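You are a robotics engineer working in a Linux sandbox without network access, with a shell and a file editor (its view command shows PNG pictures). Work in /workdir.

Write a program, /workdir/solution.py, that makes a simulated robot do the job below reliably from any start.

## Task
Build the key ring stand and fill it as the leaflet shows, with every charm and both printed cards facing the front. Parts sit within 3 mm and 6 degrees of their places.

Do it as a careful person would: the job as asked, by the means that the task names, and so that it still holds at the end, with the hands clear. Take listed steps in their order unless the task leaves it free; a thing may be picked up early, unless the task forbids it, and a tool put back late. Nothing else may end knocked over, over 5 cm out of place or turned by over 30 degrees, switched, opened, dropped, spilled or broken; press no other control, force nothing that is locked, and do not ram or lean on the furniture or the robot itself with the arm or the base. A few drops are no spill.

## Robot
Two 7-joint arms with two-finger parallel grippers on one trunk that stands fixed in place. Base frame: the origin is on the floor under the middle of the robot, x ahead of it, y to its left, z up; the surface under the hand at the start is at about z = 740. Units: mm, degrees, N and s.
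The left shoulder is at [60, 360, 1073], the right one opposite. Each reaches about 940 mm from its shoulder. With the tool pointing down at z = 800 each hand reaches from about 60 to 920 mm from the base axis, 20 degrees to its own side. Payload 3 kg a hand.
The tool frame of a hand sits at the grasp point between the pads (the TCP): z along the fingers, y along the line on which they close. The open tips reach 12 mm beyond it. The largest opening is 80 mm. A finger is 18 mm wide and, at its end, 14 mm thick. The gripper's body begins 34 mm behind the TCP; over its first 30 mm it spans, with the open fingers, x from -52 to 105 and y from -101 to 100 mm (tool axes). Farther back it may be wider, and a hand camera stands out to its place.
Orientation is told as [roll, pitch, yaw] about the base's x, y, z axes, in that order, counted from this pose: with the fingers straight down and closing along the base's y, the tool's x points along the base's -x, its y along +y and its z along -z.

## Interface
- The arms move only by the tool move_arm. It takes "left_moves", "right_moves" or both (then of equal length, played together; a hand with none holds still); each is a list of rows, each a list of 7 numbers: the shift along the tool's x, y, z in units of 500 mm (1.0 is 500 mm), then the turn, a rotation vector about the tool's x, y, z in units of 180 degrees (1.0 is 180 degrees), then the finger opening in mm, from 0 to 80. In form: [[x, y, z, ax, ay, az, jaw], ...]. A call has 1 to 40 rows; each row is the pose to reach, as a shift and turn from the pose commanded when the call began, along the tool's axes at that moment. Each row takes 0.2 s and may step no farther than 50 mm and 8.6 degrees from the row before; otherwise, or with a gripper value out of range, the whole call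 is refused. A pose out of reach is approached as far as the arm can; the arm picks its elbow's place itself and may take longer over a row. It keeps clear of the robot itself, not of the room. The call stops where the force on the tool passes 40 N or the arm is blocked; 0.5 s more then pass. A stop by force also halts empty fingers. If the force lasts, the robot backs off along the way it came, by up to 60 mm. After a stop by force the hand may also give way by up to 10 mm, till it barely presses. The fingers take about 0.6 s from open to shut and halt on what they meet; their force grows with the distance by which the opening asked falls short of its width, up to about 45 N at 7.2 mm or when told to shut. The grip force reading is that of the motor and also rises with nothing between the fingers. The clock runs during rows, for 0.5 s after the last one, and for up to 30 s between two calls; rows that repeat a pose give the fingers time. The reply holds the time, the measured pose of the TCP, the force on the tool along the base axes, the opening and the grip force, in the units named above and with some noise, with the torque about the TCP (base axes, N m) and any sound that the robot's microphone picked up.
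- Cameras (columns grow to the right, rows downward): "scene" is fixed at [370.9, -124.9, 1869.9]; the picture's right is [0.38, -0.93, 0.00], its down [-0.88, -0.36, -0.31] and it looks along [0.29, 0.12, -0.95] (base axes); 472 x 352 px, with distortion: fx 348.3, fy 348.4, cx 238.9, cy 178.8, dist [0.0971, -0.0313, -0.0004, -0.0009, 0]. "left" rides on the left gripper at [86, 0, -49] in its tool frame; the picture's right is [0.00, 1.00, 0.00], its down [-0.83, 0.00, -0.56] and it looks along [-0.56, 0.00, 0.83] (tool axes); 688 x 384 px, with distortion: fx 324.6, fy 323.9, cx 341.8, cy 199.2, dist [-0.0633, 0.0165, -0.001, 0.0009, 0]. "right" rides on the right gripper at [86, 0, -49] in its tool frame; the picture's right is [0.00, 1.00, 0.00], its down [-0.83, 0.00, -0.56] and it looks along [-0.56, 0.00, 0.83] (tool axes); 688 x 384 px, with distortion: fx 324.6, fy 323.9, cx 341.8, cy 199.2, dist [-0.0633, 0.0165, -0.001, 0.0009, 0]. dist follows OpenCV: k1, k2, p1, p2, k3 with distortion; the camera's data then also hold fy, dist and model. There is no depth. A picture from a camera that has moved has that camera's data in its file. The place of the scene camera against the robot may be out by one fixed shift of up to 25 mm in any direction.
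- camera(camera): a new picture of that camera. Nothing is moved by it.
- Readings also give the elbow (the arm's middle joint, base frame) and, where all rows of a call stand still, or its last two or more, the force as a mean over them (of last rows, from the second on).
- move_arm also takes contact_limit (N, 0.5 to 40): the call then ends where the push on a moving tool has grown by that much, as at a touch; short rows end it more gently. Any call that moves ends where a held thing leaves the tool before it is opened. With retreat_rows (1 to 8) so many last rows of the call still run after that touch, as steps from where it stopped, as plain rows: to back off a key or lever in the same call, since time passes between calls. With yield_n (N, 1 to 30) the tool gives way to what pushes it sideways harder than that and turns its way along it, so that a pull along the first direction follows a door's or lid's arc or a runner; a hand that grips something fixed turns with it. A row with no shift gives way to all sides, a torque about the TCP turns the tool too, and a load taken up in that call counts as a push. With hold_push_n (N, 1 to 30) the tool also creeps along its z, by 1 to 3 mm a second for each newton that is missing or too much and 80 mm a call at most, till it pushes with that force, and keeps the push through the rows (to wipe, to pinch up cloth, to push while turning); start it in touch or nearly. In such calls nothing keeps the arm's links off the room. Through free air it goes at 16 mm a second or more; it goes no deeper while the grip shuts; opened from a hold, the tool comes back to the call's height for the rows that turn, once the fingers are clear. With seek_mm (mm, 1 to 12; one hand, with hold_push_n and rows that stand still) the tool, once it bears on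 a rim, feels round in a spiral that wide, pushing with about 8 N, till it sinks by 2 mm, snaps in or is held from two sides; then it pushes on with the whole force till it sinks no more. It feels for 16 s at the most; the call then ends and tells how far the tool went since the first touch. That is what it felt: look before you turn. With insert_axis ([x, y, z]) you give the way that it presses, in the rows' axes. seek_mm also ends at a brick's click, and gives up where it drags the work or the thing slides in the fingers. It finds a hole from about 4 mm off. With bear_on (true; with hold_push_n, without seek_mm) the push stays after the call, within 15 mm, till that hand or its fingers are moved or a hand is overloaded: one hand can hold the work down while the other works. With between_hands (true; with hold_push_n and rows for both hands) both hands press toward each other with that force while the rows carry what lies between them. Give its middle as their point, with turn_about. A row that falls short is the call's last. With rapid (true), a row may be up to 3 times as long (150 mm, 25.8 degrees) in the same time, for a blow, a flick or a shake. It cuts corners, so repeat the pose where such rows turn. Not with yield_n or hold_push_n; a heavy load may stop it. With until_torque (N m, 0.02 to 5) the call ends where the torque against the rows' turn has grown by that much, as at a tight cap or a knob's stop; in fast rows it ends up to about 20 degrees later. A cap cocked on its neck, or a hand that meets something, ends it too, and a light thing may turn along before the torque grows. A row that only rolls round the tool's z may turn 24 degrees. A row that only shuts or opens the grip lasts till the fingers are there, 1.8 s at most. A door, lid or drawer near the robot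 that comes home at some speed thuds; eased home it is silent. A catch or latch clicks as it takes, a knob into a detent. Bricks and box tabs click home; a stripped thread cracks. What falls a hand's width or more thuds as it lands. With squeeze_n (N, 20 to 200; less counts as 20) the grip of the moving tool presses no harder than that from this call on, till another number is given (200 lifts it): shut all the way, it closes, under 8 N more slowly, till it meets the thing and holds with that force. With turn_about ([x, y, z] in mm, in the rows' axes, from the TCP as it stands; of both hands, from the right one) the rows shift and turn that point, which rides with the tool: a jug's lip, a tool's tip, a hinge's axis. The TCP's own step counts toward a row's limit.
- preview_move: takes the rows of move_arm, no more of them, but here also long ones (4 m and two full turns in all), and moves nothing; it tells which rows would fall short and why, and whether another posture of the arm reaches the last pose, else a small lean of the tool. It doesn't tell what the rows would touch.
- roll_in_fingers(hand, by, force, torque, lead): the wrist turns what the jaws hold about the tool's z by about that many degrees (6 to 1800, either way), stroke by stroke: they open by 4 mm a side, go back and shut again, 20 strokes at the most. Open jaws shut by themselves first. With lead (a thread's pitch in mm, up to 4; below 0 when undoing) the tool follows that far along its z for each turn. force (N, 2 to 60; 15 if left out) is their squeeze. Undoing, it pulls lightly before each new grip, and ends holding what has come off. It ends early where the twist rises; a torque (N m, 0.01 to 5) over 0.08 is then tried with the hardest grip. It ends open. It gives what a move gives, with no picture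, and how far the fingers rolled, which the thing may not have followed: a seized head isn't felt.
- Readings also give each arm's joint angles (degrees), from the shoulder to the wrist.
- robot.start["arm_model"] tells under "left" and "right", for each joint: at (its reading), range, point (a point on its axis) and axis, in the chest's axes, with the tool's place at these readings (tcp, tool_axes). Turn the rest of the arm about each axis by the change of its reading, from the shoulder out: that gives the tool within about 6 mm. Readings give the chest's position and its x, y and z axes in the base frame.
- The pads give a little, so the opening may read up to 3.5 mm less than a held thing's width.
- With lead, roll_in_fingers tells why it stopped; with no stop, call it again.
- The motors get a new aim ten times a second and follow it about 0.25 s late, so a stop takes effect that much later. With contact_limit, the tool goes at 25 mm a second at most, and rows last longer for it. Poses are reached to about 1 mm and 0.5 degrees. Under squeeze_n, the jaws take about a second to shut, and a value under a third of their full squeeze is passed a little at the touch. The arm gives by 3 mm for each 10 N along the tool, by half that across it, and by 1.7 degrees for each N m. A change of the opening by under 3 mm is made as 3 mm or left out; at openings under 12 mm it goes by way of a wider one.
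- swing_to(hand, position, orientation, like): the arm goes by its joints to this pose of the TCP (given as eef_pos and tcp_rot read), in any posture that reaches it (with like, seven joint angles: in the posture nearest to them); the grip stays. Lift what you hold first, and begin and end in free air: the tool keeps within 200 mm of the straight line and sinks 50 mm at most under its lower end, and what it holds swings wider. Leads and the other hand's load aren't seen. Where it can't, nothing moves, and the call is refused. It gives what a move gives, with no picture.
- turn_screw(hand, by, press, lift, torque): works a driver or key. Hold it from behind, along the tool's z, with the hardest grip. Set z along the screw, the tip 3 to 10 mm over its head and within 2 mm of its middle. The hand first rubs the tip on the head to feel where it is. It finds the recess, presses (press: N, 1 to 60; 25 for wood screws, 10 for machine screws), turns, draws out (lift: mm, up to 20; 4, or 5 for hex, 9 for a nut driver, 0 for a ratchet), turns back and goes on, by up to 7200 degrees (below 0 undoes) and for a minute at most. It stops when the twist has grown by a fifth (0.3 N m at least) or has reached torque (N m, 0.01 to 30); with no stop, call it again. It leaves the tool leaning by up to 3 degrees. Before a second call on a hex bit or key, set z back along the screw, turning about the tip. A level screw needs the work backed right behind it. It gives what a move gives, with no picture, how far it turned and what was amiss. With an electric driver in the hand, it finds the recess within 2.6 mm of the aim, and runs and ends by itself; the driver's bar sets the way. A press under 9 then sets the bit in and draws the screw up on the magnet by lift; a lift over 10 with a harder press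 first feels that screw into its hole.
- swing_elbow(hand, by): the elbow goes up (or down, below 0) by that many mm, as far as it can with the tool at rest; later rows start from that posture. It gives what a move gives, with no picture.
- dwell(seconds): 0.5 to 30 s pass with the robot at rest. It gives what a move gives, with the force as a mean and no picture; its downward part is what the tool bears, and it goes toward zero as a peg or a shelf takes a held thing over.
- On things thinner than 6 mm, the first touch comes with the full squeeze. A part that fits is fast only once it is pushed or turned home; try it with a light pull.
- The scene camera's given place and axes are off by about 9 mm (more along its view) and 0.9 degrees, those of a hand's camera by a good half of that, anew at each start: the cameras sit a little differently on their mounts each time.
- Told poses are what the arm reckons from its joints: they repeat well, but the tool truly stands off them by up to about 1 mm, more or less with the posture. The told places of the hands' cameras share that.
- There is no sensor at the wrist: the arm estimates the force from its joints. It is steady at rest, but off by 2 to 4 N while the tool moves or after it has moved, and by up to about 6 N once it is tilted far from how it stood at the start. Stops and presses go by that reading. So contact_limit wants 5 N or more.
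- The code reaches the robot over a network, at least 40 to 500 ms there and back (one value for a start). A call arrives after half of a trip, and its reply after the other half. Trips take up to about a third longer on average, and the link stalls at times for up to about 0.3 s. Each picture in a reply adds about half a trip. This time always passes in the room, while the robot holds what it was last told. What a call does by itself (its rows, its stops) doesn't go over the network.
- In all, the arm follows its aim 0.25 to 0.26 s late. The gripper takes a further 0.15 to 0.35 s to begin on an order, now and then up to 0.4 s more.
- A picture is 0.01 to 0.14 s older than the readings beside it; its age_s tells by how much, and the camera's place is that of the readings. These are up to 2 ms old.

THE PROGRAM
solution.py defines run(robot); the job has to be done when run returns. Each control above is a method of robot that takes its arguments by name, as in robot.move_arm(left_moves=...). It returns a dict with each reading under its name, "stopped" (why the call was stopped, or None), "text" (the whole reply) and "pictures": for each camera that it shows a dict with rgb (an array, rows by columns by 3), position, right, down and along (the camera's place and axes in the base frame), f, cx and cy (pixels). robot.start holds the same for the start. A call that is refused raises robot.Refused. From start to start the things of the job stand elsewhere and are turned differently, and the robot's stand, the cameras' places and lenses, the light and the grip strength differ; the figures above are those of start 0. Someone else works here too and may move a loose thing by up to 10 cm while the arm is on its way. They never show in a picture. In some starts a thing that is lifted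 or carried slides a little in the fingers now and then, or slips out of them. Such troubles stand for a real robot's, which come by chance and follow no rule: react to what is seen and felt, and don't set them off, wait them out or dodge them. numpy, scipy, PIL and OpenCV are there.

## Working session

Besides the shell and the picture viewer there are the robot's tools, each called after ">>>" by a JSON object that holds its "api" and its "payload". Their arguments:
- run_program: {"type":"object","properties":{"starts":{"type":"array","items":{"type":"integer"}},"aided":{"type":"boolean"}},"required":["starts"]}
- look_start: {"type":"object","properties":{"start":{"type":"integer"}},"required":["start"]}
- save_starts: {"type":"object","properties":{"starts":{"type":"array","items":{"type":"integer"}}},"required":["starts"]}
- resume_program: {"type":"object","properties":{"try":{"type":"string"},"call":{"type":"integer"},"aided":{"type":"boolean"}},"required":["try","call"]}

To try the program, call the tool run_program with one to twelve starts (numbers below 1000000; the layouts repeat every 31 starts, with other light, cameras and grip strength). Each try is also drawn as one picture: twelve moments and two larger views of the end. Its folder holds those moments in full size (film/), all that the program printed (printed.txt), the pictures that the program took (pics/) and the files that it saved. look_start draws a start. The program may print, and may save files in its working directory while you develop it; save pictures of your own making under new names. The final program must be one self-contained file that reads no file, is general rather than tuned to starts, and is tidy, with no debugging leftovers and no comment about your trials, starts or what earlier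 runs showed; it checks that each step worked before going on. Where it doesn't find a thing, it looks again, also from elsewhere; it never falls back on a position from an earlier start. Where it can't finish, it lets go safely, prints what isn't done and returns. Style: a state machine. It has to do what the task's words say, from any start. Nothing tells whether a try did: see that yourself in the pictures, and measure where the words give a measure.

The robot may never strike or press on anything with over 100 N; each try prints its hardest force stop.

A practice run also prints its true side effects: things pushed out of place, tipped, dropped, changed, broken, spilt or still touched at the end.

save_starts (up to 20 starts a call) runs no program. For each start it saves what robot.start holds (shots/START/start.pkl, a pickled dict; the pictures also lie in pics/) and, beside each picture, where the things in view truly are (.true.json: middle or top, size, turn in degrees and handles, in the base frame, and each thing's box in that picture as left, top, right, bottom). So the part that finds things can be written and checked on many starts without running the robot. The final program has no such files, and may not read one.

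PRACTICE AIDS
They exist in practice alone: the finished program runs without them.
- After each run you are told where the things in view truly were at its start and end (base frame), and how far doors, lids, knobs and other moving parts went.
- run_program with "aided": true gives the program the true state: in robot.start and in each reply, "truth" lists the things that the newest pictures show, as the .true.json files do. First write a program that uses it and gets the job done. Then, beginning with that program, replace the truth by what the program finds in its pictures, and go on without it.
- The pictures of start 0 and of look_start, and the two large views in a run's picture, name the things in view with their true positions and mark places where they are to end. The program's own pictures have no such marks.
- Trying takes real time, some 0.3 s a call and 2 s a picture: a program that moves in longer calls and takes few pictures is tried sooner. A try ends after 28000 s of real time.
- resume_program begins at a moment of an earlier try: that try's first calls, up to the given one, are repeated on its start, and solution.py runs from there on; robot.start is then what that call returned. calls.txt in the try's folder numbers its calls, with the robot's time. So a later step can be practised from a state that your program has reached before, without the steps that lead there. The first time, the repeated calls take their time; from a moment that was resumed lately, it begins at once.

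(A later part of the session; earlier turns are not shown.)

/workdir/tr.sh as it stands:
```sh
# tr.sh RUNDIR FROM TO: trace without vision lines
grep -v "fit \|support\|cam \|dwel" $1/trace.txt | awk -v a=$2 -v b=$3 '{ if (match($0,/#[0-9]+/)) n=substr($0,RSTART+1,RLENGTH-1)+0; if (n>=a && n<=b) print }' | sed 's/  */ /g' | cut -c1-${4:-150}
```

```bash
cd /workdir; grep "^PLAN\|FOUND\|DROPPED\|^[a-z_]*: " runs/040_start113/trace.txt | cut -c1-170
```

```text
PLAN @194 left white -> white key ring in row 1 [ 0.  0. 52.] [ 0.  0. -1.] 2
DROPPED white row 5 at [601.  99. 908.]
set_in: artificial drop
FOUND white fallen [540. 139. 758.] x [-0.49  0.03  0.87] z [0.87 0.01 0.49]
PLAN @214 left white -> push [554. 184. 769.] [ 0.17  0.   -0.98] [0. 0. 0.] [0. 0. 1.] 0
FOUND white fallen [524. 132. 749.] x [-0.34  0.01  0.94] z [ 0.91 -0.23  0.34]
PLAN @236 right white -> scoop [491. 140. 743.] [ 0.88 -0.24 -0.42] [ -0.  -0. -17.] [0.   0.07 1.  ] 2
PLAN @256 left white -> free [  0.  -0. -13.] [0. 0. 1.] 2.0
PLAN @267 right white -> white key ring in row 1 [ 0.  0. 52.] [ 0.  0. -1.] 2
PLAN @280 right white -> white key ring in row 1 [ 0.  0. 53.] [ 0. -0. -1.] 2
PLAN @292 left red -> red key ring in row 1 [ 0.  0. 52.] [ 0.  0. -1.] 2
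DROPPED red row 3 at [597. 304. 908.]
set_in: artificial drop
FOUND red fallen [592. 342. 802.] x [ 0.99 -0.01  0.1 ] z [-0.1   0.    0.99]
PLAN @314 left red -> red key ring in row 1 [ 0.  0. 52.] [ 0.  0. -1.] 2
PLAN @331 left red -> red key ring in row 1 [-0.  0. 53.] [ 0.    0.01 -1.  ] 2
PLAN @343 left yellow -> yellow key ring in row 1 [ 0.  0. 52.] [ 0.  0. -1.] 2
DROPPED yellow row 5 at [610. 151. 908.]
set_in: artificial drop
FOUND yellow fallen [602. 190. 789.] x [ 0.99 -0.02  0.1 ] z [-0.1  -0.01  0.99]
PLAN @363 left yellow -> scoop [604. 212. 810.] [-0.16 -0.31 -0.94] [-0. 25. 42.] [ 0.   -0.41 -0.91] 2
PLAN @380 left yellow -> yellow key ring in row 1 [ 0. 26. 42.] [-0.   -0.4  -0.92] 2
PLAN @392 left blue -> blue key ring in row 1 [ 0.  0. 52.] [ 0.  0. -1.] 2
PLAN @398 left blue -> blue key ring in row 1 [ 0.  0. 52.] [ 0.  0. -1.] 2
DROPPED blue row 3 at [573. 165. 978.]
set_in: artificial drop
FOUND blue fallen [614.  27. 828.] x [ 1.   -0.02  0.06] z [-0.06  0.    1.  ]
PLAN @584 left blue -> blue key ring in row 1 [ 0.  0. 52.] [ 0.  0. -1.] 2
DROPPED blue row 5 at [646. 261. 978.]
set_in: artificial drop
FOUND blue fallen [608. 256. 764.] x [-0.32  0.01 -0.95] z [-0.12 -0.99  0.03]
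PLAN @604 left blue -> push [599. 203. 770.] [ 0.34  0.   -0.94] [0. 0. 0.] [0. 0. 1.] 0
FOUND blue fallen [625. 385. 757.] x [-0.   -0.02 -1.  ] z [-0.2  -0.98  0.02]
PLAN @624 left blue -> push [619. 343. 771.] [ 0.17  0.17 -0.97] [0. 0. 0.] [0. 0. 1.] 0
FOUND blue fallen [629. 403. 757.] x [ 0.   -0.01 -1.  ] z [-0.23 -0.97  0.01]
PLAN @644 left blue -> push [622. 367. 771.] [ 0.17  0.17 -0.97] [0. 0. 0.] [0. 0. 1.] 0
FOUND blue fallen [635. 423. 757.] x [ 0.01 -0.02 -1.  ] z [-0.31 -0.95  0.01]
PLAN @662 left blue -> push [626. 385. 771.] [ 0.17  0.17 -0.97] [0. 0. 0.] [0. 0. 1.] 0
FOUND blue fallen [639. 437. 757.] x [ 0.01  0.   -1.  ] z [-0.34 -0.94 -0.01]
PLAN @680 left blue -> push [629. 388. 767.] [ 0.  0. -1.] [0. 0. 0.] [0. 0. 1.] 0
FOUND blue fallen [642. 451. 753.] x [-0.09 -0.34 -0.94] z [-0.2  -0.91  0.35]
PLAN @700 left blue -> push [632. 402. 769.] [ 0.17  0.   -0.98] [0. 0. 0.] [0. 0. 1.] 0
FOUND blue fallen [644. 473. 742.] x [ 0. -0. -1.] z [-0.22 -0.98 -0.  ]
PLAN @718 left blue -> free [644. 474. 757.] [ 0. -0. -1.] [-15.   0.  20.] [1. 0. 0.] 22.0
regrip: no way to grip the blue anew
regrip: no way to grip the blue anew
regrip: no way to grip the blue anew
regrip: no way to grip the blue anew
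regrip: no way to grip the blue anew
```

```bash
cd /workdir && sh tr.sh runs/040_start113 604 760 | grep -v "n1[0-9] .*gap 14"; grep -n "fit card rack\|^PLAN\|support card" runs/040_start113/trace.txt | cut -c1-110 | grep -v "PLAN @[45][0-9][0-9]" | uniq | head -120
```

```text
 #605 1413s move l n25 [ 639.2 240.4 1060.3] e [-0.8 0.4 0.3 -0.1 -0.3 -0. ] F [ 0.3 -1.9 -1. ] gap 14.0 0.1 
 #606 1416s swin l n0 [ 439.9 344.9 1059.9] e [-200.1 104.9 -0.1 0. -0.3 0.1] F [-0.1 -2.2 -0.2] gap 14.0 0.0 
 #607 1423s move l n27 [597.2 203.2 799.6] e [-1.8 -0.2 -0.2 -0.1 0.2 -0.3] F [-0.3 -0.7 0.5] gap 0.0 32.5 
 #610 1427s move l n10 [599.7 203.2 769.7] e [ 0.7 -0.2 3.4 -0.2 0.1 0.3] F [-0.4 0.3 5.8] gap 0.0 32.1 
 #611 1433s move l n22 [611.1 340. 770. ] e [-0.1 0.2 0.6 -0.1 0.2 0.2] F [ 1.8 0.7 -0.5] gap 0.0 32.6 
 #612 1435s move l n4 [610.7 333.8 799.3] e [ 0. -0.1 -0.5 -0. 0.2 0.2] F [ 2.5 0.9 -2.9] gap 0.0 32.5 
 [recover]
 #613 1444s move l n40 [618.8 386. 939.9] e [-0.7 -0.6 -0.1 0.1 -0. 0.3] F [ 1.3 0.7 -1. ] gap 14.0 0.1 
 lettering [[0, 0], [21, 879], [0, 0], [618, 881]]
FOUND blue fallen [625. 385. 757.] x [-0. -0.02 -1. ] z [-0.2 -0.98 0.02]
 [choose]
PLAN @624 left blue -> push [619. 343. 771.] [ 0.17 0.17 -0.97] [0. 0. 0.] [0. 0. 1.] 0
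 [push]
 #625 1476s move l n25 [ 639.8 240.7 1060.7] e [-0.2 0.7 0.7 0.1 0.1 -0.4] F [ 1. -0.3 -1.3] gap 14.0 0.2 
 #626 1478s swin l n0 [ 439.6 344.8 1060.1] e [-200.4 104.8 0.1 -0.1 -0.1 -0. ] F [ 0.5 -1.1 -1.7] gap 14.0 0.1 
 #627 1484s move l n26 [619. 343.9 800.1] e [ 0.1 0.4 -0.6 -0.1 0.3 -0.1] F [1. 0.7 0.6] gap 0.0 32.2 
 #630 1489s move l n10 [619. 343.2 770.6] e [ 0.1 -0.3 3.4 0.1 -0. 0.1] F [-1.5 1.1 8. ] gap 0.0 32.4 
 #631 1492s move l n8 [621.6 374.2 770.8] e [-0.1 -0.1 0.5 0.2 -0.1 0.1] F [ 0.7 -2.4 1.8] gap 0.0 32.5 
 #632 1493s move l n4 [621.2 367.9 800.8] e [ 0. -0.4 0.1 0.2 -0.1 0.1] F [ 1.7 -0.7 -1.9] gap 0.0 32.6 
 [recover]
 #633 1502s move l n39 [626.1 408.3 940. ] e [-0.7 -1.4 0. 0.3 -0.1 0.1] F [ 2. -1.9 0.8] gap 14.0 0.1 
 lettering [[0, 0], [29, 881], [0, 0], [632, 881]]
FOUND blue fallen [629. 403. 757.] x [ 0. -0.01 -1. ] z [-0.23 -0.97 0.01]
 [choose]
PLAN @644 left blue -> push [622. 367. 771.] [ 0.17 0.17 -0.97] [0. 0. 0.] [0. 0. 1.] 0
 [push]
 #645 1534s move l n5 [622.2 366.3 800.5] e [ 0. -0.3 -0.2 -0.1 -0.2 -0.2] F [ 0.4 -1.7 -1.1] gap 0.0 32.6 
 #648 1539s move l n10 [622.5 367.2 770.4] e [ 0.3 0.6 3.2 0.1 0.1 -0. ] F [0.2 1.6 6.3] gap 0.0 32.8 
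 #649 1541s move l n8 [625.6 391.5 770.7] e [ 0. -1.3 0.6 0. 0.2 -0.2] F [ 1.3 -4. 2.4] gap 0.0 32.4 
 #650 1543s move l n4 [624.6 386.8 800.3] e [-0.2 -0.1 -0.4 0.1 0.2 -0. ] F [ 1.1 -1.4 -0.6] gap 0.0 32.5 
 [recover]
 #651 1552s move l n40 [631.6 423.4 940.5] e [ 0.3 -0.3 0.5 0.3 -0.3 0.1] F [ 1.1 -2. 0.6] gap 14.0 0.0 
 lettering [[33, 881], [0, 0], [624, 881], [0, 0]]
FOUND blue fallen [635. 423. 757.] x [ 0.01 -0.02 -1. ] z [-0.31 -0.95 0.01]
 [choose]
PLAN @662 left blue -> push [626. 385. 771.] [ 0.17 0.17 -0.97] [0. 0. 0.] [0. 0. 1.] 0
 [push]
 #663 1579s move l n5 [624.3 385.4 801.2] e [-1.2 0.7 0.5 -0.1 0.4 -0.1] F [ 0.1 0.2 -0.8] gap 0.0 31.9 
 #666 1583s move l n10 [625.1 384.8 770.6] e [-0.4 0.1 3.4 0.2 0.2 -0.2] F [-1.3 -1. 6.3] gap 0.0 32.5 
 #667 1586s move l n8 [630.7 410.8 770.7] e [-0.3 0.1 0.4 0.2 0.2 -0.2] F [ 1.1 -3.1 1. ] gap 0.0 32.8 
 #668 1588s move l n4 [629.7 405. 800.8] e [-0. 0.2 0.1 -0.2 0.3 -0.2] F [ 2.1 -0.7 -2.7] gap 0.0 32.4 
 [recover]
 #669 1596s move l n40 [640. 443.1 940.2] e [ 0.7 0.5 0.2 -0. 0. 0.2] F [ 1. -0.5 -0.6] gap 14.0 0.0 
 lettering [[634, 881], [0, 0], [53, 906], [0, 0]]
FOUND blue fallen [639. 437. 757.] x [ 0.01 0. -1. ] z [-0.34 -0.94 -0.01]
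 [choose]
PLAN @680 left blue -> push [629. 388. 767.] [ 0. 0. -1.] [0. 0. 0.] [0. 0. 1.] 0
 [push]
 #681 1624s move l n12 [628.1 388.1 796.6] e [-0.4 -0.1 -0.4 -0.2 0.1 0.1] F [ 0.6 -0.7 -0.9] gap 0.0 32.5 
 #684 1629s move l n10 [627.8 388.3 767.2] e [-0.7 0.1 3.7 -0. 0. 0. ] F [-2.2 -2. 8.4] gap 0.0 32.9 
 #685 1631s move l n6 [631.3 402.3 767.2] e [-0.2 0.5 0.3 -0.2 0.1 -0.1] F [ 1. -2.3 -0.3] gap 0.0 32.2 
 #686 1633s move l n4 [629.6 396.3 796.9] e [-0.6 0.4 -0.1 -0.2 0.1 -0.1] F [ 0.7 -0.4 -4. ] gap 0.0 32.7 
 [recover]
 #687 1638s move l n22 [640.7 444.4 939.9] e [-0.2 -0.4 -0.1 0.2 0. 0.3] F [-1.7 -0.8 1.2] gap 14.0 0.1 
 #691 1645s swin l n0 [ 439.4 345.1 1060. ] e [-200.6 105.1 0. -0.2 -0.1 0.1] F [ 1.8 -0.6 -0.8] gap 14.0 0.0 
 #692 1648s move l n7 [641.7 444.4 940.6] e [ 0.8 -0.4 0.6 0.2 0.2 0.1] F [ 0.1 -1.7 0.1] gap 14.0 0.0 
 lettering [[17, 755], [0, 0], [690, 936], [0, 0]]
FOUND blue fallen [642. 451. 753.] x [-0.09 -0.34 -0.94] z [-0.2 -0.91 0.35]
 [choose]
PLAN @700 left blue -> push [632. 402. 769.] [ 0.17 0. -0.98] [0. 0. 0.] [0. 0. 1.] 0
 [push]
 #701 1680s move l n15 [631.2 403.5 799.3] e [-0.7 1.5 0.1 0.1 0.2 -0.3] F [ 2.5 0.2 -0.4] gap 0.0 32.4 
 #704 1684s move l n10 [631.7 402.2 769.5] e [-0.2 0.2 3.8 0. -0.1 0.1] F [0. 0.2 6.3] gap 0.0 32.2 
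 #705 1688s move l n11 [631.5 451. 769.4] e [-0.4 -0. 0.2 -0.1 -0.1 0.1] F [ 1.4 -0.6 -1.3] gap 0.0 32.5 
 #706 1689s move l n4 [631.2 444.6 799.3] e [-0.7 -0.4 0.1 -0.1 -0.2 0.1] F [ 0.9 1.4 -1.9] gap 0.0 32.7 
 [recover]
 #707 1694s move l n22 [641.3 450.2 940.4] e [-0.7 0.2 0.4 0. -0.2 0.5] F [-1.7 -1. -1.1] gap 14.0 0.1 
 lettering [[34, 852], [0, 0], [215, 326], [0, 0]]
FOUND blue fallen [644. 473. 742.] x [ 0. -0. -1.] z [-0.22 -0.98 -0. ]
 [choose]
PLAN @718 left blue -> free [644. 474. 757.] [ 0. -0. -1.] [-15. 0. 20.] [1. 0. 0.] 22.0
 [pick_up]
 #719 1728s move l n40 [643.4 473.7 786.7] e [-0.2 0. -0. 0.2 -0.1 0. ] F [ 1. -1.6 -0.3] gap 34.0 0.2 
 #722 1732s move l n5 [643.9 473.8 756.9] e [ 0.2 0.2 0.2 -0.3 0.2 0. ] F [ 1.3 -0.4 -0.3] gap 34.0 0.0 
 #723 1734s move l n1 [643.7 474.1 756.8] e [-0. 0.5 0.1 -0.3 0.2 0. ] F [ 1. -0.5 -0.2] gap 20.7 41.9 
 #724 1736s move l n5 [644. 474. 784.9] e [ 0.3 0.4 0.2 -0.3 0.2 0. ] F [ 0.2 -1.1 -1.5] gap 20.7 42.0 
 [examine]
 #725 1740s move l n19 [ 640. 241.3 1061. ] e [ 0. 1.3 1. -0.2 -0. -0. ] F [3. 0.4 1. ] gap 20.7 42.4 
 #726 1743s swin l n0 [ 619.6 59.5 1109.4] e [ -20.4 -180.5 49.4 -50. 0. -0.1] F [ 0.6 -0.7 1.2] gap 20.7 41.7 
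 #727 1746s swin r n0 [ 615. -39. 1172.] e [175.2 306.3 111.5 23.1 -23.2 88.4] F [-1. 0.2 0.8] gap 14.3 0.0 
 #730 1754s swin l n0 [ 620.6 60. 1110. ] e [ 0.9 0.3 0.6 0.2 -137.6 -115.3] F [1.4 0. 0.4] gap 20.7 42.1 
 lettering [[0, 0], [0, 480], [0, 0], [0, 333]]
 #733 1757s move r n3 [ 615.1 -69.8 1224.2] e [-0.2 -0.5 0.6 0.1 0.2 -0.4] F [-0.2 -0.5 0. ] gap 14.3 0.2 
 [regrip]
regrip: no way to grip the blue anew
 [regrip]
regrip: no way to grip the blue anew
 [regrip]
regrip: no way to grip the blue anew
 [regrip]
regrip: no way to grip the blue anew
 [regrip]
regrip: no way to grip the blue anew
 [finish]
 #734 1764s swin r n0 [ 440. -345.1 1059.7] e [-175.3 -275.8 -163.9 -23.3 23.5 -87.8] F [-1.4 -0.5 1.3] gap 14.3 0.1 
 #735 1772s move l n38 [760.4 240.1 802.3] e [ 0.4 0.1 0.9 -0. -0.4 -0.2] F [ 0.5 -1.6 0.6] gap 20.7 42.4 
 #736 1775s move l n8 [760.2 239.9 787.9] e [ 0.2 -0.1 2.5 0. -0.3 0.2] F [-0.9 0.3 1.8] gap 20.7 42.2 
 #737 1776s move l n1 [760.2 239.9 785.6] e [ 0.2 -0.1 0.2 -0.1 -0.3 0.2] F [ 0.3 -0.4 -1.2] gap 33.8 0.1 
 #738 1777s move l n3 [760.7 240.3 816.3] e [ 0.7 0.3 0.9 0. -0.4 0.2] F [ 2.5 -2.1 -0.9] gap 33.8 0.1 
 #739 1780s move l n8 [ 639.4 239.6 1060. ] e [-0.6 -0.4 0. 0. -0.4 0.1] F [ 1.6 -2. -2.1] gap 33.8 0.0 
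 #740 1782s swin l n0 [ 439.9 345.2 1060. ] e [-200.1 105.2 0. -0.1 0. -0.2] F [ 1.2 -2.7 0.3] gap 33.8 0.0 
not done: blue key ring in row 1, red key ring in row 2, red key ring in row 3, white key ring in row 3, white key ring in row 2, blue key ring in row
END 1782.3
2:PLAN @194 left white -> white key ring in row 1 [ 0.  0. 52.] [ 0.  0. -1.] 2
7:      fit card rack [-0.09  0.55  1.05  0.1  -0.5   0.14]
8:      support card rack 0.93
31:      support card rack 0.85
36:      fit card rack [-0.56  0.18  0.6   0.04 -0.35 -0.22]
49:PLAN @214 left white -> push [554. 184. 769.] [ 0.17  0.   -0.98] [0. 0. 0.] [0. 0. 1.] 0
76:      support card rack 0.74
81:      fit card rack [ 0.29  0.42  0.68  0.05 -0.26 -0.03]
93:PLAN @236 right white -> scoop [491. 140. 743.] [ 0.88 -0.24 -0.42] [ -0.  -0. -17.] [0.   0.07 1.  ] 2
124:PLAN @256 left white -> free [  0.  -0. -13.] [0. 0. 1.] 2.0
138:PLAN @267 right white -> white key ring in row 1 [ 0.  0. 52.] [ 0.  0. -1.] 2
154:PLAN @280 right white -> white key ring in row 1 [ 0.  0. 53.] [ 0. -0. -1.] 2
187:PLAN @292 left red -> red key ring in row 1 [ 0.  0. 52.] [ 0.  0. -1.] 2
194:      fit card rack [ 0.62 -0.48  0.84 -0.08 -0.3   0.28]
195:      support card rack 0.88
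218:      support card rack 0.89
223:      fit card rack [-0.76  0.11  0.45  0.06 -0.51 -0.09]
236:PLAN @314 left red -> red key ring in row 1 [ 0.  0. 52.] [ 0.  0. -1.] 2
262:PLAN @331 left red -> red key ring in row 1 [-0.  0. 53.] [ 0.    0.01 -1.  ] 2
295:PLAN @343 left yellow -> yellow key ring in row 1 [ 0.  0. 52.] [ 0.  0. -1.] 2
300:      fit card rack [ 0.35 -0.06  0.66  0.02 -0.38  0.16]
301:      support card rack 0.9
324:      support card rack 0.88
329:      fit card rack [-0.37  0.03  0.86 -0.03 -0.13 -0.17]
342:PLAN @363 left yellow -> scoop [604. 212. 810.] [-0.16 -0.31 -0.94] [-0. 25. 42.] [ 0.   -0.41 -0.91] 2
368:PLAN @380 left yellow -> yellow key ring in row 1 [ 0. 26. 42.] [-0.   -0.4  -0.92] 2
401:PLAN @392 left blue -> blue key ring in row 1 [ 0.  0. 52.] [ 0.  0. -1.] 2
406:      fit card rack [-3.81  0.46 -0.08  0.04 -0.05 -3.89]
407:      support card rack 0.47
412:      fit card rack [-16.77  -4.24  -0.    -0.01  -0.42  -4.34]
413:      support card rack 0.87
415:PLAN @398 left blue -> blue key ring in row 1 [ 0.  0. 52.] [ 0.  0. -1.] 2
420:      fit card rack [-0.13  0.46  1.93 -0.14  0.01 -0.03]
421:      support card rack 0.92
444:      support card rack 0.91
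449:      fit card rack [-0.17 -0.3   0.81  0.08 -0.14  0.1 ]
473:      support card rack 0.92
478:      fit card rack [-0.2  -0.18  1.1  -0.04  0.02  0.03]
504:      support card rack 0.0
509:      fit card rack [ 0.65 -0.49 -0.03  0.    0.    0.03]
537:      support card rack 0.0
542:      fit card rack [ 0.07  2.23  0.26 -0.01 -0.08 -0.9 ]
570:      support card rack 0.0
575:      fit card rack [-1.19 -1.56  0.65 -0.07 -0.09  0.86]
603:      support card rack 0.68
608:      fit card rack [ 0.77 -0.09  0.54  0.06 -0.42 -0.01]
632:      support card rack 0.78
637:      fit card rack [ 0.41  0.01  0.7   0.02 -0.36  0.08]
665:      support card rack 0.0
670:      fit card rack [ 0.  0.  0.  0.  0. -0.]
694:      support card rack 0.0
699:      fit card rack [ 0.22  0.48  0.05 -0.   -0.    0.15]
727:      support card rack 0.69
732:      fit card rack [-1.01 -0.21 -0.04  0.02  0.25 -0.28]
756:      support card rack 0.93
761:      fit card rack [ 0.35 -0.74  0.11  0.01  0.43  0.07]
785:      support card rack 0.87
790:      fit card rack [ 0.19 -0.39  1.01 -0.   -0.37 -0.  ]
814:      support card rack 0.9
819:      fit card rack [ 0.63  0.44  0.97 -0.   -0.3   0.  ]
837:      fit card rack [-0.05 -0.16  0.69 -0.12 -0.27  0.13]
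838:      support card rack 0.93
861:      support card rack 0.94
866:      fit card rack [-0.19  0.28  0.98 -0.1   0.06 -0.16]
879:PLAN @604 left blue -> push [599. 203. 770.] [ 0.34  0.   -0.94] [0. 0. 0.] [0. 0. 1.] 0
904:      support card rack 0.88
909:      fit card rack [ 0.31  0.67  0.93  0.06 -0.27 -0.04]
921:PLAN @624 left blue -> push [619. 343. 771.] [ 0.17  0.17 -0.97] [0. 0. 0.] [0. 0. 1.] 0
946:      support card rack 0.43
947:      fit card rack [-1.86 11.56  0.7   0.11 -0.32 -2.22]
948:      support card rack 0.78
949:      fit card rack [ 1.1   2.24  0.99  0.17 -0.5  -1.36]
950:      support card rack 0.51
951:      fit card rack [-0.15  5.68  0.45  0.12 -0.3   1.44]
952:      support card rack 0.34
953:      fit card rack [ 1.51  1.85  0.71  0.11 -0.32 -1.36]
954:      support card rack 0.78
959:      fit card rack [-0.01  0.01  0.02  0.01 -0.03  0.  ]
971:PLAN @644 left blue -> push [622. 367. 771.] [ 0.17  0.17 -0.97] [0. 0. 0.] [0. 0. 1.] 0
994:      support card rack 0.42
995:      fit card rack [-5.24 14.49  0.76  0.06 -0.3  -4.5 ]
996:      support card rack 0.74
997:      fit card rack [ 1.66  0.38  0.81  0.09 -0.25  0.13]
998:      support card rack 0.75
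1003:      fit card rack [-0.01  0.    0.01  0.01 -0.03  0.  ]
1015:PLAN @662 left blue -> push [626. 385. 771.] [ 0.17  0.17 -0.97] [0. 0. 0.] [0. 0. 1.] 0
1038:      support card rack 0.77
1043:      fit card rack [ 0.06  1.83  0.63  0.02 -0.29 -0.46]
1055:PLAN @680 left blue -> push [629. 388. 767.] [ 0.  0. -1.] [0. 0. 0.] [0. 0. 1.] 0
1080:      support card rack 0.9
1085:      fit card rack [ 0.14  0.88  0.89  0.12 -0.26 -0.12]
1097:PLAN @700 left blue -> push [632. 402. 769.] [ 0.17  0.   -0.98] [0. 0. 0.] [0. 0. 1.] 0
1120:      support card rack 0.44
1121:      fit card rack [-3.96  3.7   0.69  0.11 -0.25 -1.55]
1122:      support card rack 0.83
1127:      fit card rack [-0.01  0.    0.01  0.01 -0.03  0.  ]
1139:PLAN @718 left blue -> free [644. 474. 757.] [ 0. -0. -1.] [-15.   0.  20.] [1. 0. 0.] 22.0
```

View /workdir/runs/040_start113/film.png

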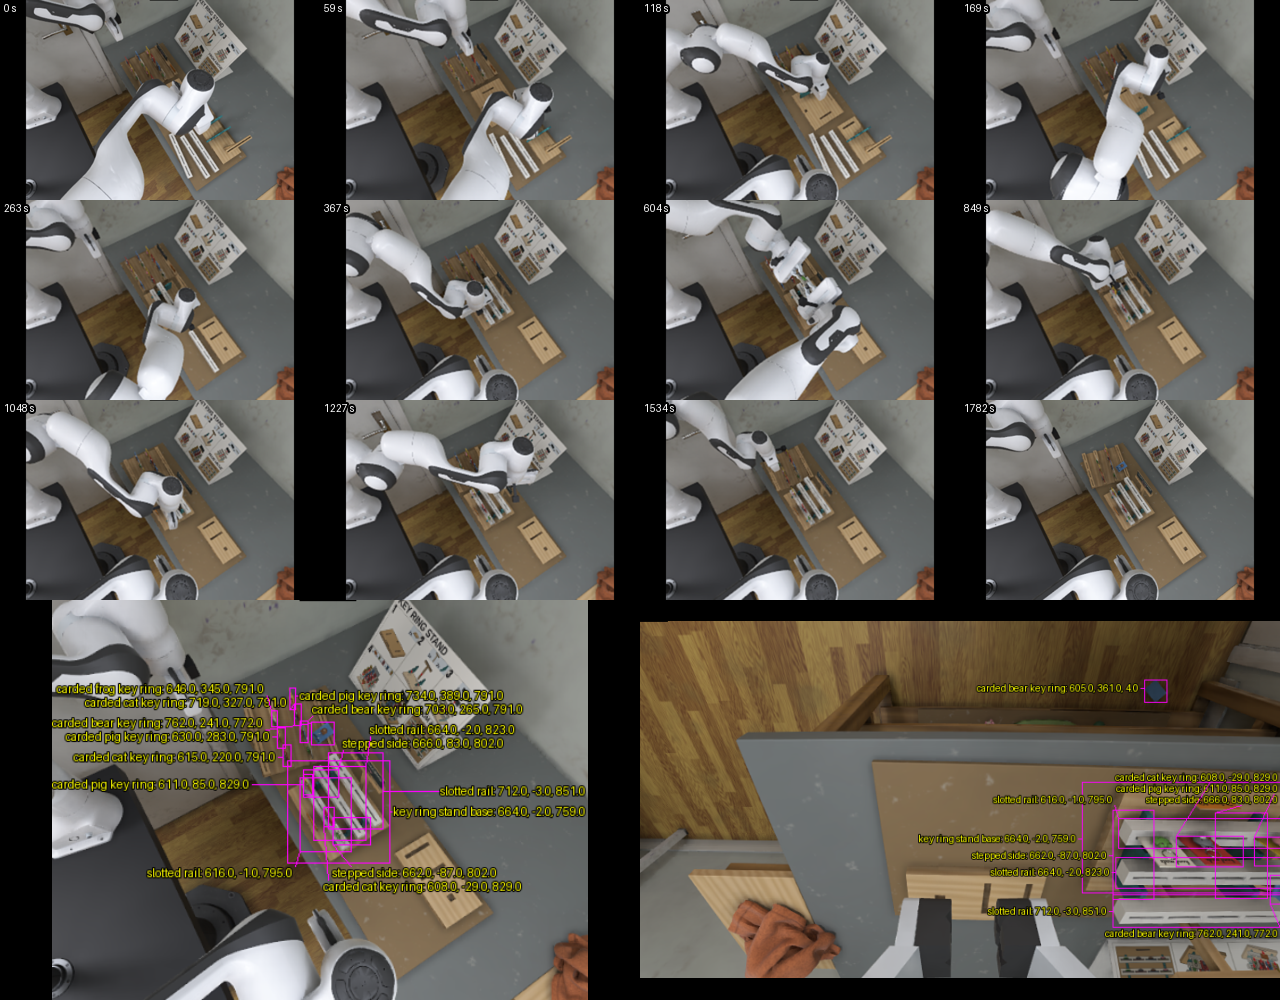

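```bash
cd /workdir && wc -l src/*.py && cat src/a_geometry.py src/b_kit.py
```

```text
   179 src/a_geometry.py
   102 src/b_kit.py
   180 src/c_vision.py
   146 src/d_search.py
   161 src/e_stray.py
   184 src/f_arms.py
   489 src/g_plans.py
   741 src/j_job.py
  2182 total
"""Builds the key ring stand and fills it in the order of the leaflet.

The hand cameras are calibrated on the kit, and every part is measured by fitting its edges just
before it is taken and just before it is set in. Units: mm, degrees; poses are 4 x 4 matrices.
"""
import itertools
from dataclasses import dataclass, replace
from enum import Enum
from functools import cache, cached_property

import cv2
import numpy as np
from scipy.ndimage import gaussian_filter1d
from scipy.optimize import least_squares, linear_sum_assignment
from scipy.spatial import KDTree
from scipy.spatial.transform import Rotation


# ------------------------------------------------------------------------------------ geometry

def pose(x=0.0, y=0.0, z=0.0, roll=0.0, pitch=0.0, yaw=0.0):
    matrix = np.eye(4)
    matrix[:3, :3] = Rotation.from_euler("xyz", [roll, pitch, yaw], degrees=True).as_matrix()
    matrix[:3, 3] = x, y, z
    return matrix


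def from_vector(vector):
    """The pose made of a shift and a rotation vector."""
    matrix = pose(*vector[:3])
    matrix[:3, :3] = Rotation.from_rotvec(vector[3:], degrees=True).as_matrix()
    return matrix


def to_vector(matrix):
    return np.r_[matrix[:3, 3], Rotation.from_matrix(matrix[:3, :3]).as_rotvec(degrees=True)]


inv = np.linalg.inv
ENDLESS = 1e6
DOWNWARD = np.diag([-1.0, 1.0, -1.0, 1.0])


def tool(x=0.0, y=0.0, z=0.0, roll=0.0, pitch=0.0, yaw=0.0):
    """A pose of the tool, counted from fingers straight down."""
    return pose(x, y, z, roll, pitch, yaw) @ DOWNWARD


def raised(matrix, by):
    return pose(z=by) @ matrix


def apply(matrix, points):
    return points @ matrix[:3, :3].T + matrix[:3, 3]


def heading(matrix):
    return np.degrees(np.arctan2(matrix[1, 0], matrix[0, 0]))


def tilt(matrix):
    return np.degrees(np.arccos(np.clip(matrix[2, 2], -1, 1)))


def angle_between(first, second):
    return np.linalg.norm(to_vector(inv(first) @ second)[3:])


def distance_between(first, second):
    return np.linalg.norm((first - second)[:3, 3])


def wrapped(angle):
    return (angle + 180) % 360 - 180


def unit(vectors):
    return vectors / (np.linalg.norm(vectors, axis=-1, keepdims=True) + 1e-12)


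def frame_of(origin, y, z):
    """The pose at the origin with this y, and with its z as near to the given one as that allows."""
    x = unit(np.cross(y, z))
    matrix = pose(*origin)
    matrix[:3, :3] = np.column_stack([x, unit(y), np.cross(x, unit(y))])
    return matrix


def box(x, y, z):
    """Low and high corner of a box; a single number is a half width about zero."""
    return np.array([(-span, span) if np.isscalar(span) else span for span in (x, y, z)], float).T


class Solids:
    """A set of boxes in the base frame, for tests of sight and of clearance."""

    def __init__(self, placed_boxes):
        frames = np.array([frame for frame, boxes in placed_boxes for _ in boxes]).reshape(-1, 4, 4)
        corners = np.array([b for _, boxes in placed_boxes for b in boxes]).reshape(-1, 2, 3)
        self.axes = frames[:, :3, :3]
        self.half = (corners[:, 1] - corners[:, 0]) / 2
        self.centre = np.einsum("nij,nj->ni", self.axes, corners.mean(1)) + frames[:, :3, 3]
        self.extent = np.einsum("nij,nj->ni", np.abs(self.axes), self.half)

    def bounds(self):
        return (self.centre - self.extent).min(0), (self.centre + self.extent).max(0)

    def hide(self, points, eye):
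        """Which of the points cannot be seen from the eye."""
        start = np.einsum("nji,nj->ni", self.axes, eye - self.centre)
        rays = np.einsum("nji,pj->pni", self.axes, points - eye, optimize=True) + 1e-9
        middle, spread = -start / rays, self.half / np.abs(rays)
        enter, leave = (middle - spread).max(2), (middle + spread).min(2)
        return ((enter < leave) & (enter < 1) & (enter > 0)).any(1)

    def clearances(self, other):
        """For each box a lower bound of its distance from the other set; below zero in overlap."""
        def gaps(ways, a, b):
            return (np.abs(ways @ (other.centre[b] - self.centre[a])[..., None])
                    - np.abs(ways @ self.axes[a]) @ self.half[a, :, None]
                    - np.abs(ways @ other.axes[b]) @ other.half[b, :, None]).max((1, 2))

        apart = (np.abs(other.centre - self.centre[:, None]) - other.extent - self.extent[:, None]).max(2)
        a, b = np.nonzero(apart < 25)
        mine, theirs = np.swapaxes(self.axes[a], 1, 2), np.swapaxes(other.axes[b], 1, 2)
        across = unit(np.cross(mine[:, :, None], theirs[:, None]).reshape(-1, 9, 3) + 1e-6)
        apart[a, b] = np.maximum(apart[a, b], gaps(np.hstack([mine, theirs, across]), a, b))
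        return apart.min(1, initial=np.inf)


class Shape:
    """A rigid thing made of boxes less holes, with points strung along its sharp edges.

    Holes open at its top, some by way of a wider mouth. Lumps take up room and block the view.
    Neither mouths nor lumps have edges worth measuring.
    """

    def __init__(self, boxes, holes=(), mouths=(), lumps=(), spacing=3.0):
        self.boxes, self.hollows, self.bulk = list(boxes), [*holes, *mouths], [*boxes, *lumps]
        strands = [self._strand(corners, axis, ends, spacing, is_hole)
                   for group, is_hole in ((boxes, False), (holes, True))
                   for corners in group for axis in range(3)
                   for ends in itertools.product((0, 1), repeat=2)]
        self.points, self.along, self.normals, self.widths = map(np.concatenate, zip(*strands))
        self.middle = (self.points.min(0) + self.points.max(0)) / 2
        self.strand = np.repeat(np.arange(len(strands)), [len(strand[0]) for strand in strands])
        self.lookouts = self.points + 0.1 * self.normals.sum(1)
        self.lookouts[self.widths[:, 0] == ENDLESS, 2] = max(high[2] for _, high in boxes) + 0.1

    def contains(self, points):
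        def within(group):
            return sum((((points > low) & (points < high)).all(-1) for low, high in group), False)
        return (within(self.boxes) > 0) & (within(self.hollows) == 0)

    def coincide(self, first, second, within):
        """Whether the shape's edges lie in the same places in both poses, be it turned over or not."""
        return KDTree(self.points).query(apply(inv(first) @ second, self.points))[0].max() < within

    def _strand(self, corners, axis, ends, spacing, is_hole):
        """Points of one box edge, its direction, and the normals and widths of its two faces."""
        across = [k for k in range(3) if k != axis]
        low, high = corners[:, axis]
        count = max(3, int((high - low) / spacing))
        points = np.zeros((count, 3))
        points[:, axis] = low + (np.arange(count) + 1) / (count + 1) * (high - low)
        points[:, across] = corners[ends, across]
        sides = np.array(list(itertools.product((-1, 1), repeat=2)))[:, :, None] * np.eye(3)[across]
        filled = self.contains(points[:, None] + 0.05 * sides.sum(1))
        sharp = filled.sum(1) == 1
        points, inward = points[sharp], sides[filled[sharp].argmax(1)]
        widths = np.full((len(points), 2), ENDLESS)
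        if not is_hole:
            steps = np.arange(0.25, 40, 0.5)[:, None]
            for face in (0, 1):
                line = (points + 0.05 * inward[:, face])[:, None] + steps * inward[:, None, 1 - face]
                widths[:, face] = 0.5 * np.cumprod(self.contains(line), axis=1).sum(1)
        return points, np.tile(np.eye(3)[axis], (len(points), 1)), -inward, widths


# ------------------------------------------------------------------------------------- the kit
# The frame of the stand lies in the middle of the base's top, x to the back and y to the left.
# A part has its origin where it meets the rim of its seat; a rail has it on its top.

TABLE_Z, BOARD_Z = 740.0, 749.0
DECK_Z = BOARD_Z + 20          # top of the base and of the parts holder
SEAT_DEPTH = 12.0              # of every slot and hole
STEPS = ((-48.0, 14.0), (0.0, 42.0), (48.0, 70.0))     # x and height, from the front
COLUMNS = {"yellow": 85.5, "blue": 28.5, "red": -28.5, "white": -85.5}
CARD_COLOURS = {"yellow": (0.50, 0.41, 0.09), "blue": (0.21, 0.33, 0.46),
                "red": (0.66, 0.18, 0.16), "white": (0.36, 0.34, 0.30)}
RACK_TOP, RACK_END = BOARD_Z + 19, 128.0
RACK_ROWS = (-112.5, -37.5, 37.5, 112.5)
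RACK_COLUMNS = (-96.0, -32.0, 32.0, 96.0)


def slot(x, y, across, along, heights=(-SEAT_DEPTH, 0)):
    return box((x - across / 2, x + across / 2), (y - along / 2, y + along / 2), heights)


TABLE = Shape([box((0, 900), (-1300, 0), (-30, 0))], spacing=6.0,        # counted from its front left corner
              lumps=[box((0, 900), (0, 100), (-TABLE_Z, 1500)),          # the wall, and the door in it
                     box((-900, 0), (-25, 100), (-TABLE_Z, 1500))])
BOARD = Shape([box(165, 439, (TABLE_Z - BOARD_Z, 0))], spacing=2.0)     # the whole kit is laid out on it
GROUND = (TABLE, BOARD)
BASE = Shape([box(102, 125, (-20, 0))],
             [slot(0, 85, 81, 10), slot(0, -85, 81, 10), slot(82, 0, 17, 17), slot(-88, 0, 3.2, 61.5)])
BASE_FEET = np.array(list(itertools.product((-82.0, 82.0), (-105.0, 105.0), [-20.0])))
SIDE = Shape([box(40, 4.5, (-SEAT_DEPTH, 0))]
             + [box((max(x - 24, -68), min(x + 24, 68)), 4.5, (0, top)) for x, top in STEPS]
             + [box((x - 6, x + 6), 4.5, (top, top + 7)) for x, top in STEPS]
             + [box((x - 4, x + 4), 2.5, (top + 7, top + 9)) for x, top in STEPS], spacing=2.0)
POST = Shape([box(8, 8, (-10, 158)), box(8, 68, (158, 176))], [slot(0, 0, 2.8, 131, (164, 174.5))],
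             [slot(0, 0, 5.4, 134, (174.5, 176))], lumps=[box(6, 6, (-SEAT_DEPTH, -10))], spacing=2.0)
RAIL = Shape([box(13, 120, (-24, 0))], [slot(0, y, 2.8, 47, (-SEAT_DEPTH, -1.5)) for y in COLUMNS.values()],
             [slot(0, y, 5.2, 50, (-1.5, 0)) for y in COLUMNS.values()])
SIGN = Shape([box(1, 65, (-SEAT_DEPTH, 43))], spacing=2.0)
PRICE_CARD = Shape([box(1, 30, (-SEAT_DEPTH, 24))], spacing=2.0)
KEY_RING = Shape([box(1, 23, (-SEAT_DEPTH, 54))], spacing=2.0,
                 lumps=[box((-10, -1), 11, (4, 26)), box((-4, -1), 9, (26, 41))])
CARDS = {SIGN: (55, 22, 34), PRICE_CARD: (24, 6, 17), KEY_RING: (18, 43, 51)}     # half width and heights of the print
HOLDER = Shape([box(60, 115, (-20, 0))], [slot(0, 90, 81, 10), slot(0, 20, 81, 10), slot(0, -60, 17, 17)])
RACK_SLOTS = [(RACK_ROWS[3], 50, 131.5), (RACK_ROWS[3], -85, 61.5),
              *((x, y, 47.5) for x in RACK_ROWS[:3] for y in RACK_COLUMNS)]
RACK = Shape([box((x - 11, x + 11), RACK_END, (-19, 0)) for x in RACK_ROWS] + [box(112.5, RACK_END, (-19, -13))],
             [slot(x, y, 3.2, length, (-10, 0)) for x, y, length in RACK_SLOTS])


def tipped(lean):
    """Tips a part forward about its foot."""
    return pose(z=-SEAT_DEPTH, pitch=-lean) @ pose(z=SEAT_DEPTH)


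class Part:
    """A thing that lies loose (no carrier), sits in another thing, or is held by an arm."""

    def __init__(self, name, shape, local, carrier=None, lean=0.0):
        self.name, self.shape = name, shape
        self.origin = None     # the seat or place that it was last taken from
        self.misses = 0        # tries that failed to take it as it lies
        self.put(local, carrier, lean)

    def put(self, local, carrier, lean=0.0, fallen=False):
        """lean is how far the part tips forward in its slot until the fingers right it."""
        self.local, self.carrier, self.lean, self.fallen = local @ tipped(lean), carrier, lean, fallen

    @property
    def upright(self):
        return self.pose @ tipped(-self.lean)

    @property
    def pose(self):
        return self.local if self.carrier is None else self.carrier.pose @ self.local

    @property
    def middle(self):
        return apply(self.pose, self.shape.middle)

    @property
    def held(self):
        return self.carrier is not None and self.carrier.shape is None

    def rides_on(self, other):
        carrier = self.carrier
        return self is other or carrier is other or (isinstance(carrier, Part) and carrier.rides_on(other))

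    @property
    def root(self):
        return self.carrier.root if isinstance(self.carrier, Part) else self


def hand_boxes(gap):
    """The room that a hand takes up, in its tool frame."""
    half = gap / 2
    fingers = [box(width, sorted((side * half, side * (half + thickness))), height)
               for side in (-1, 1)
               for width, thickness, height in ((9, 14, (-7, 12)), (10.5, 20, (-19, -7)), (10.5, 24, (-34, -19)))]
    return [*fingers, box(19, 101, (-107, -34)), box((-52, -30), 17, (-80, -44)),
            box((76, 106), 14, (-80, -49)), box((19, 91), 9, (-100, -62)),
            box(44, 44, (-260, -108)), box(26, (-90, 101), (-150, -107))]
```

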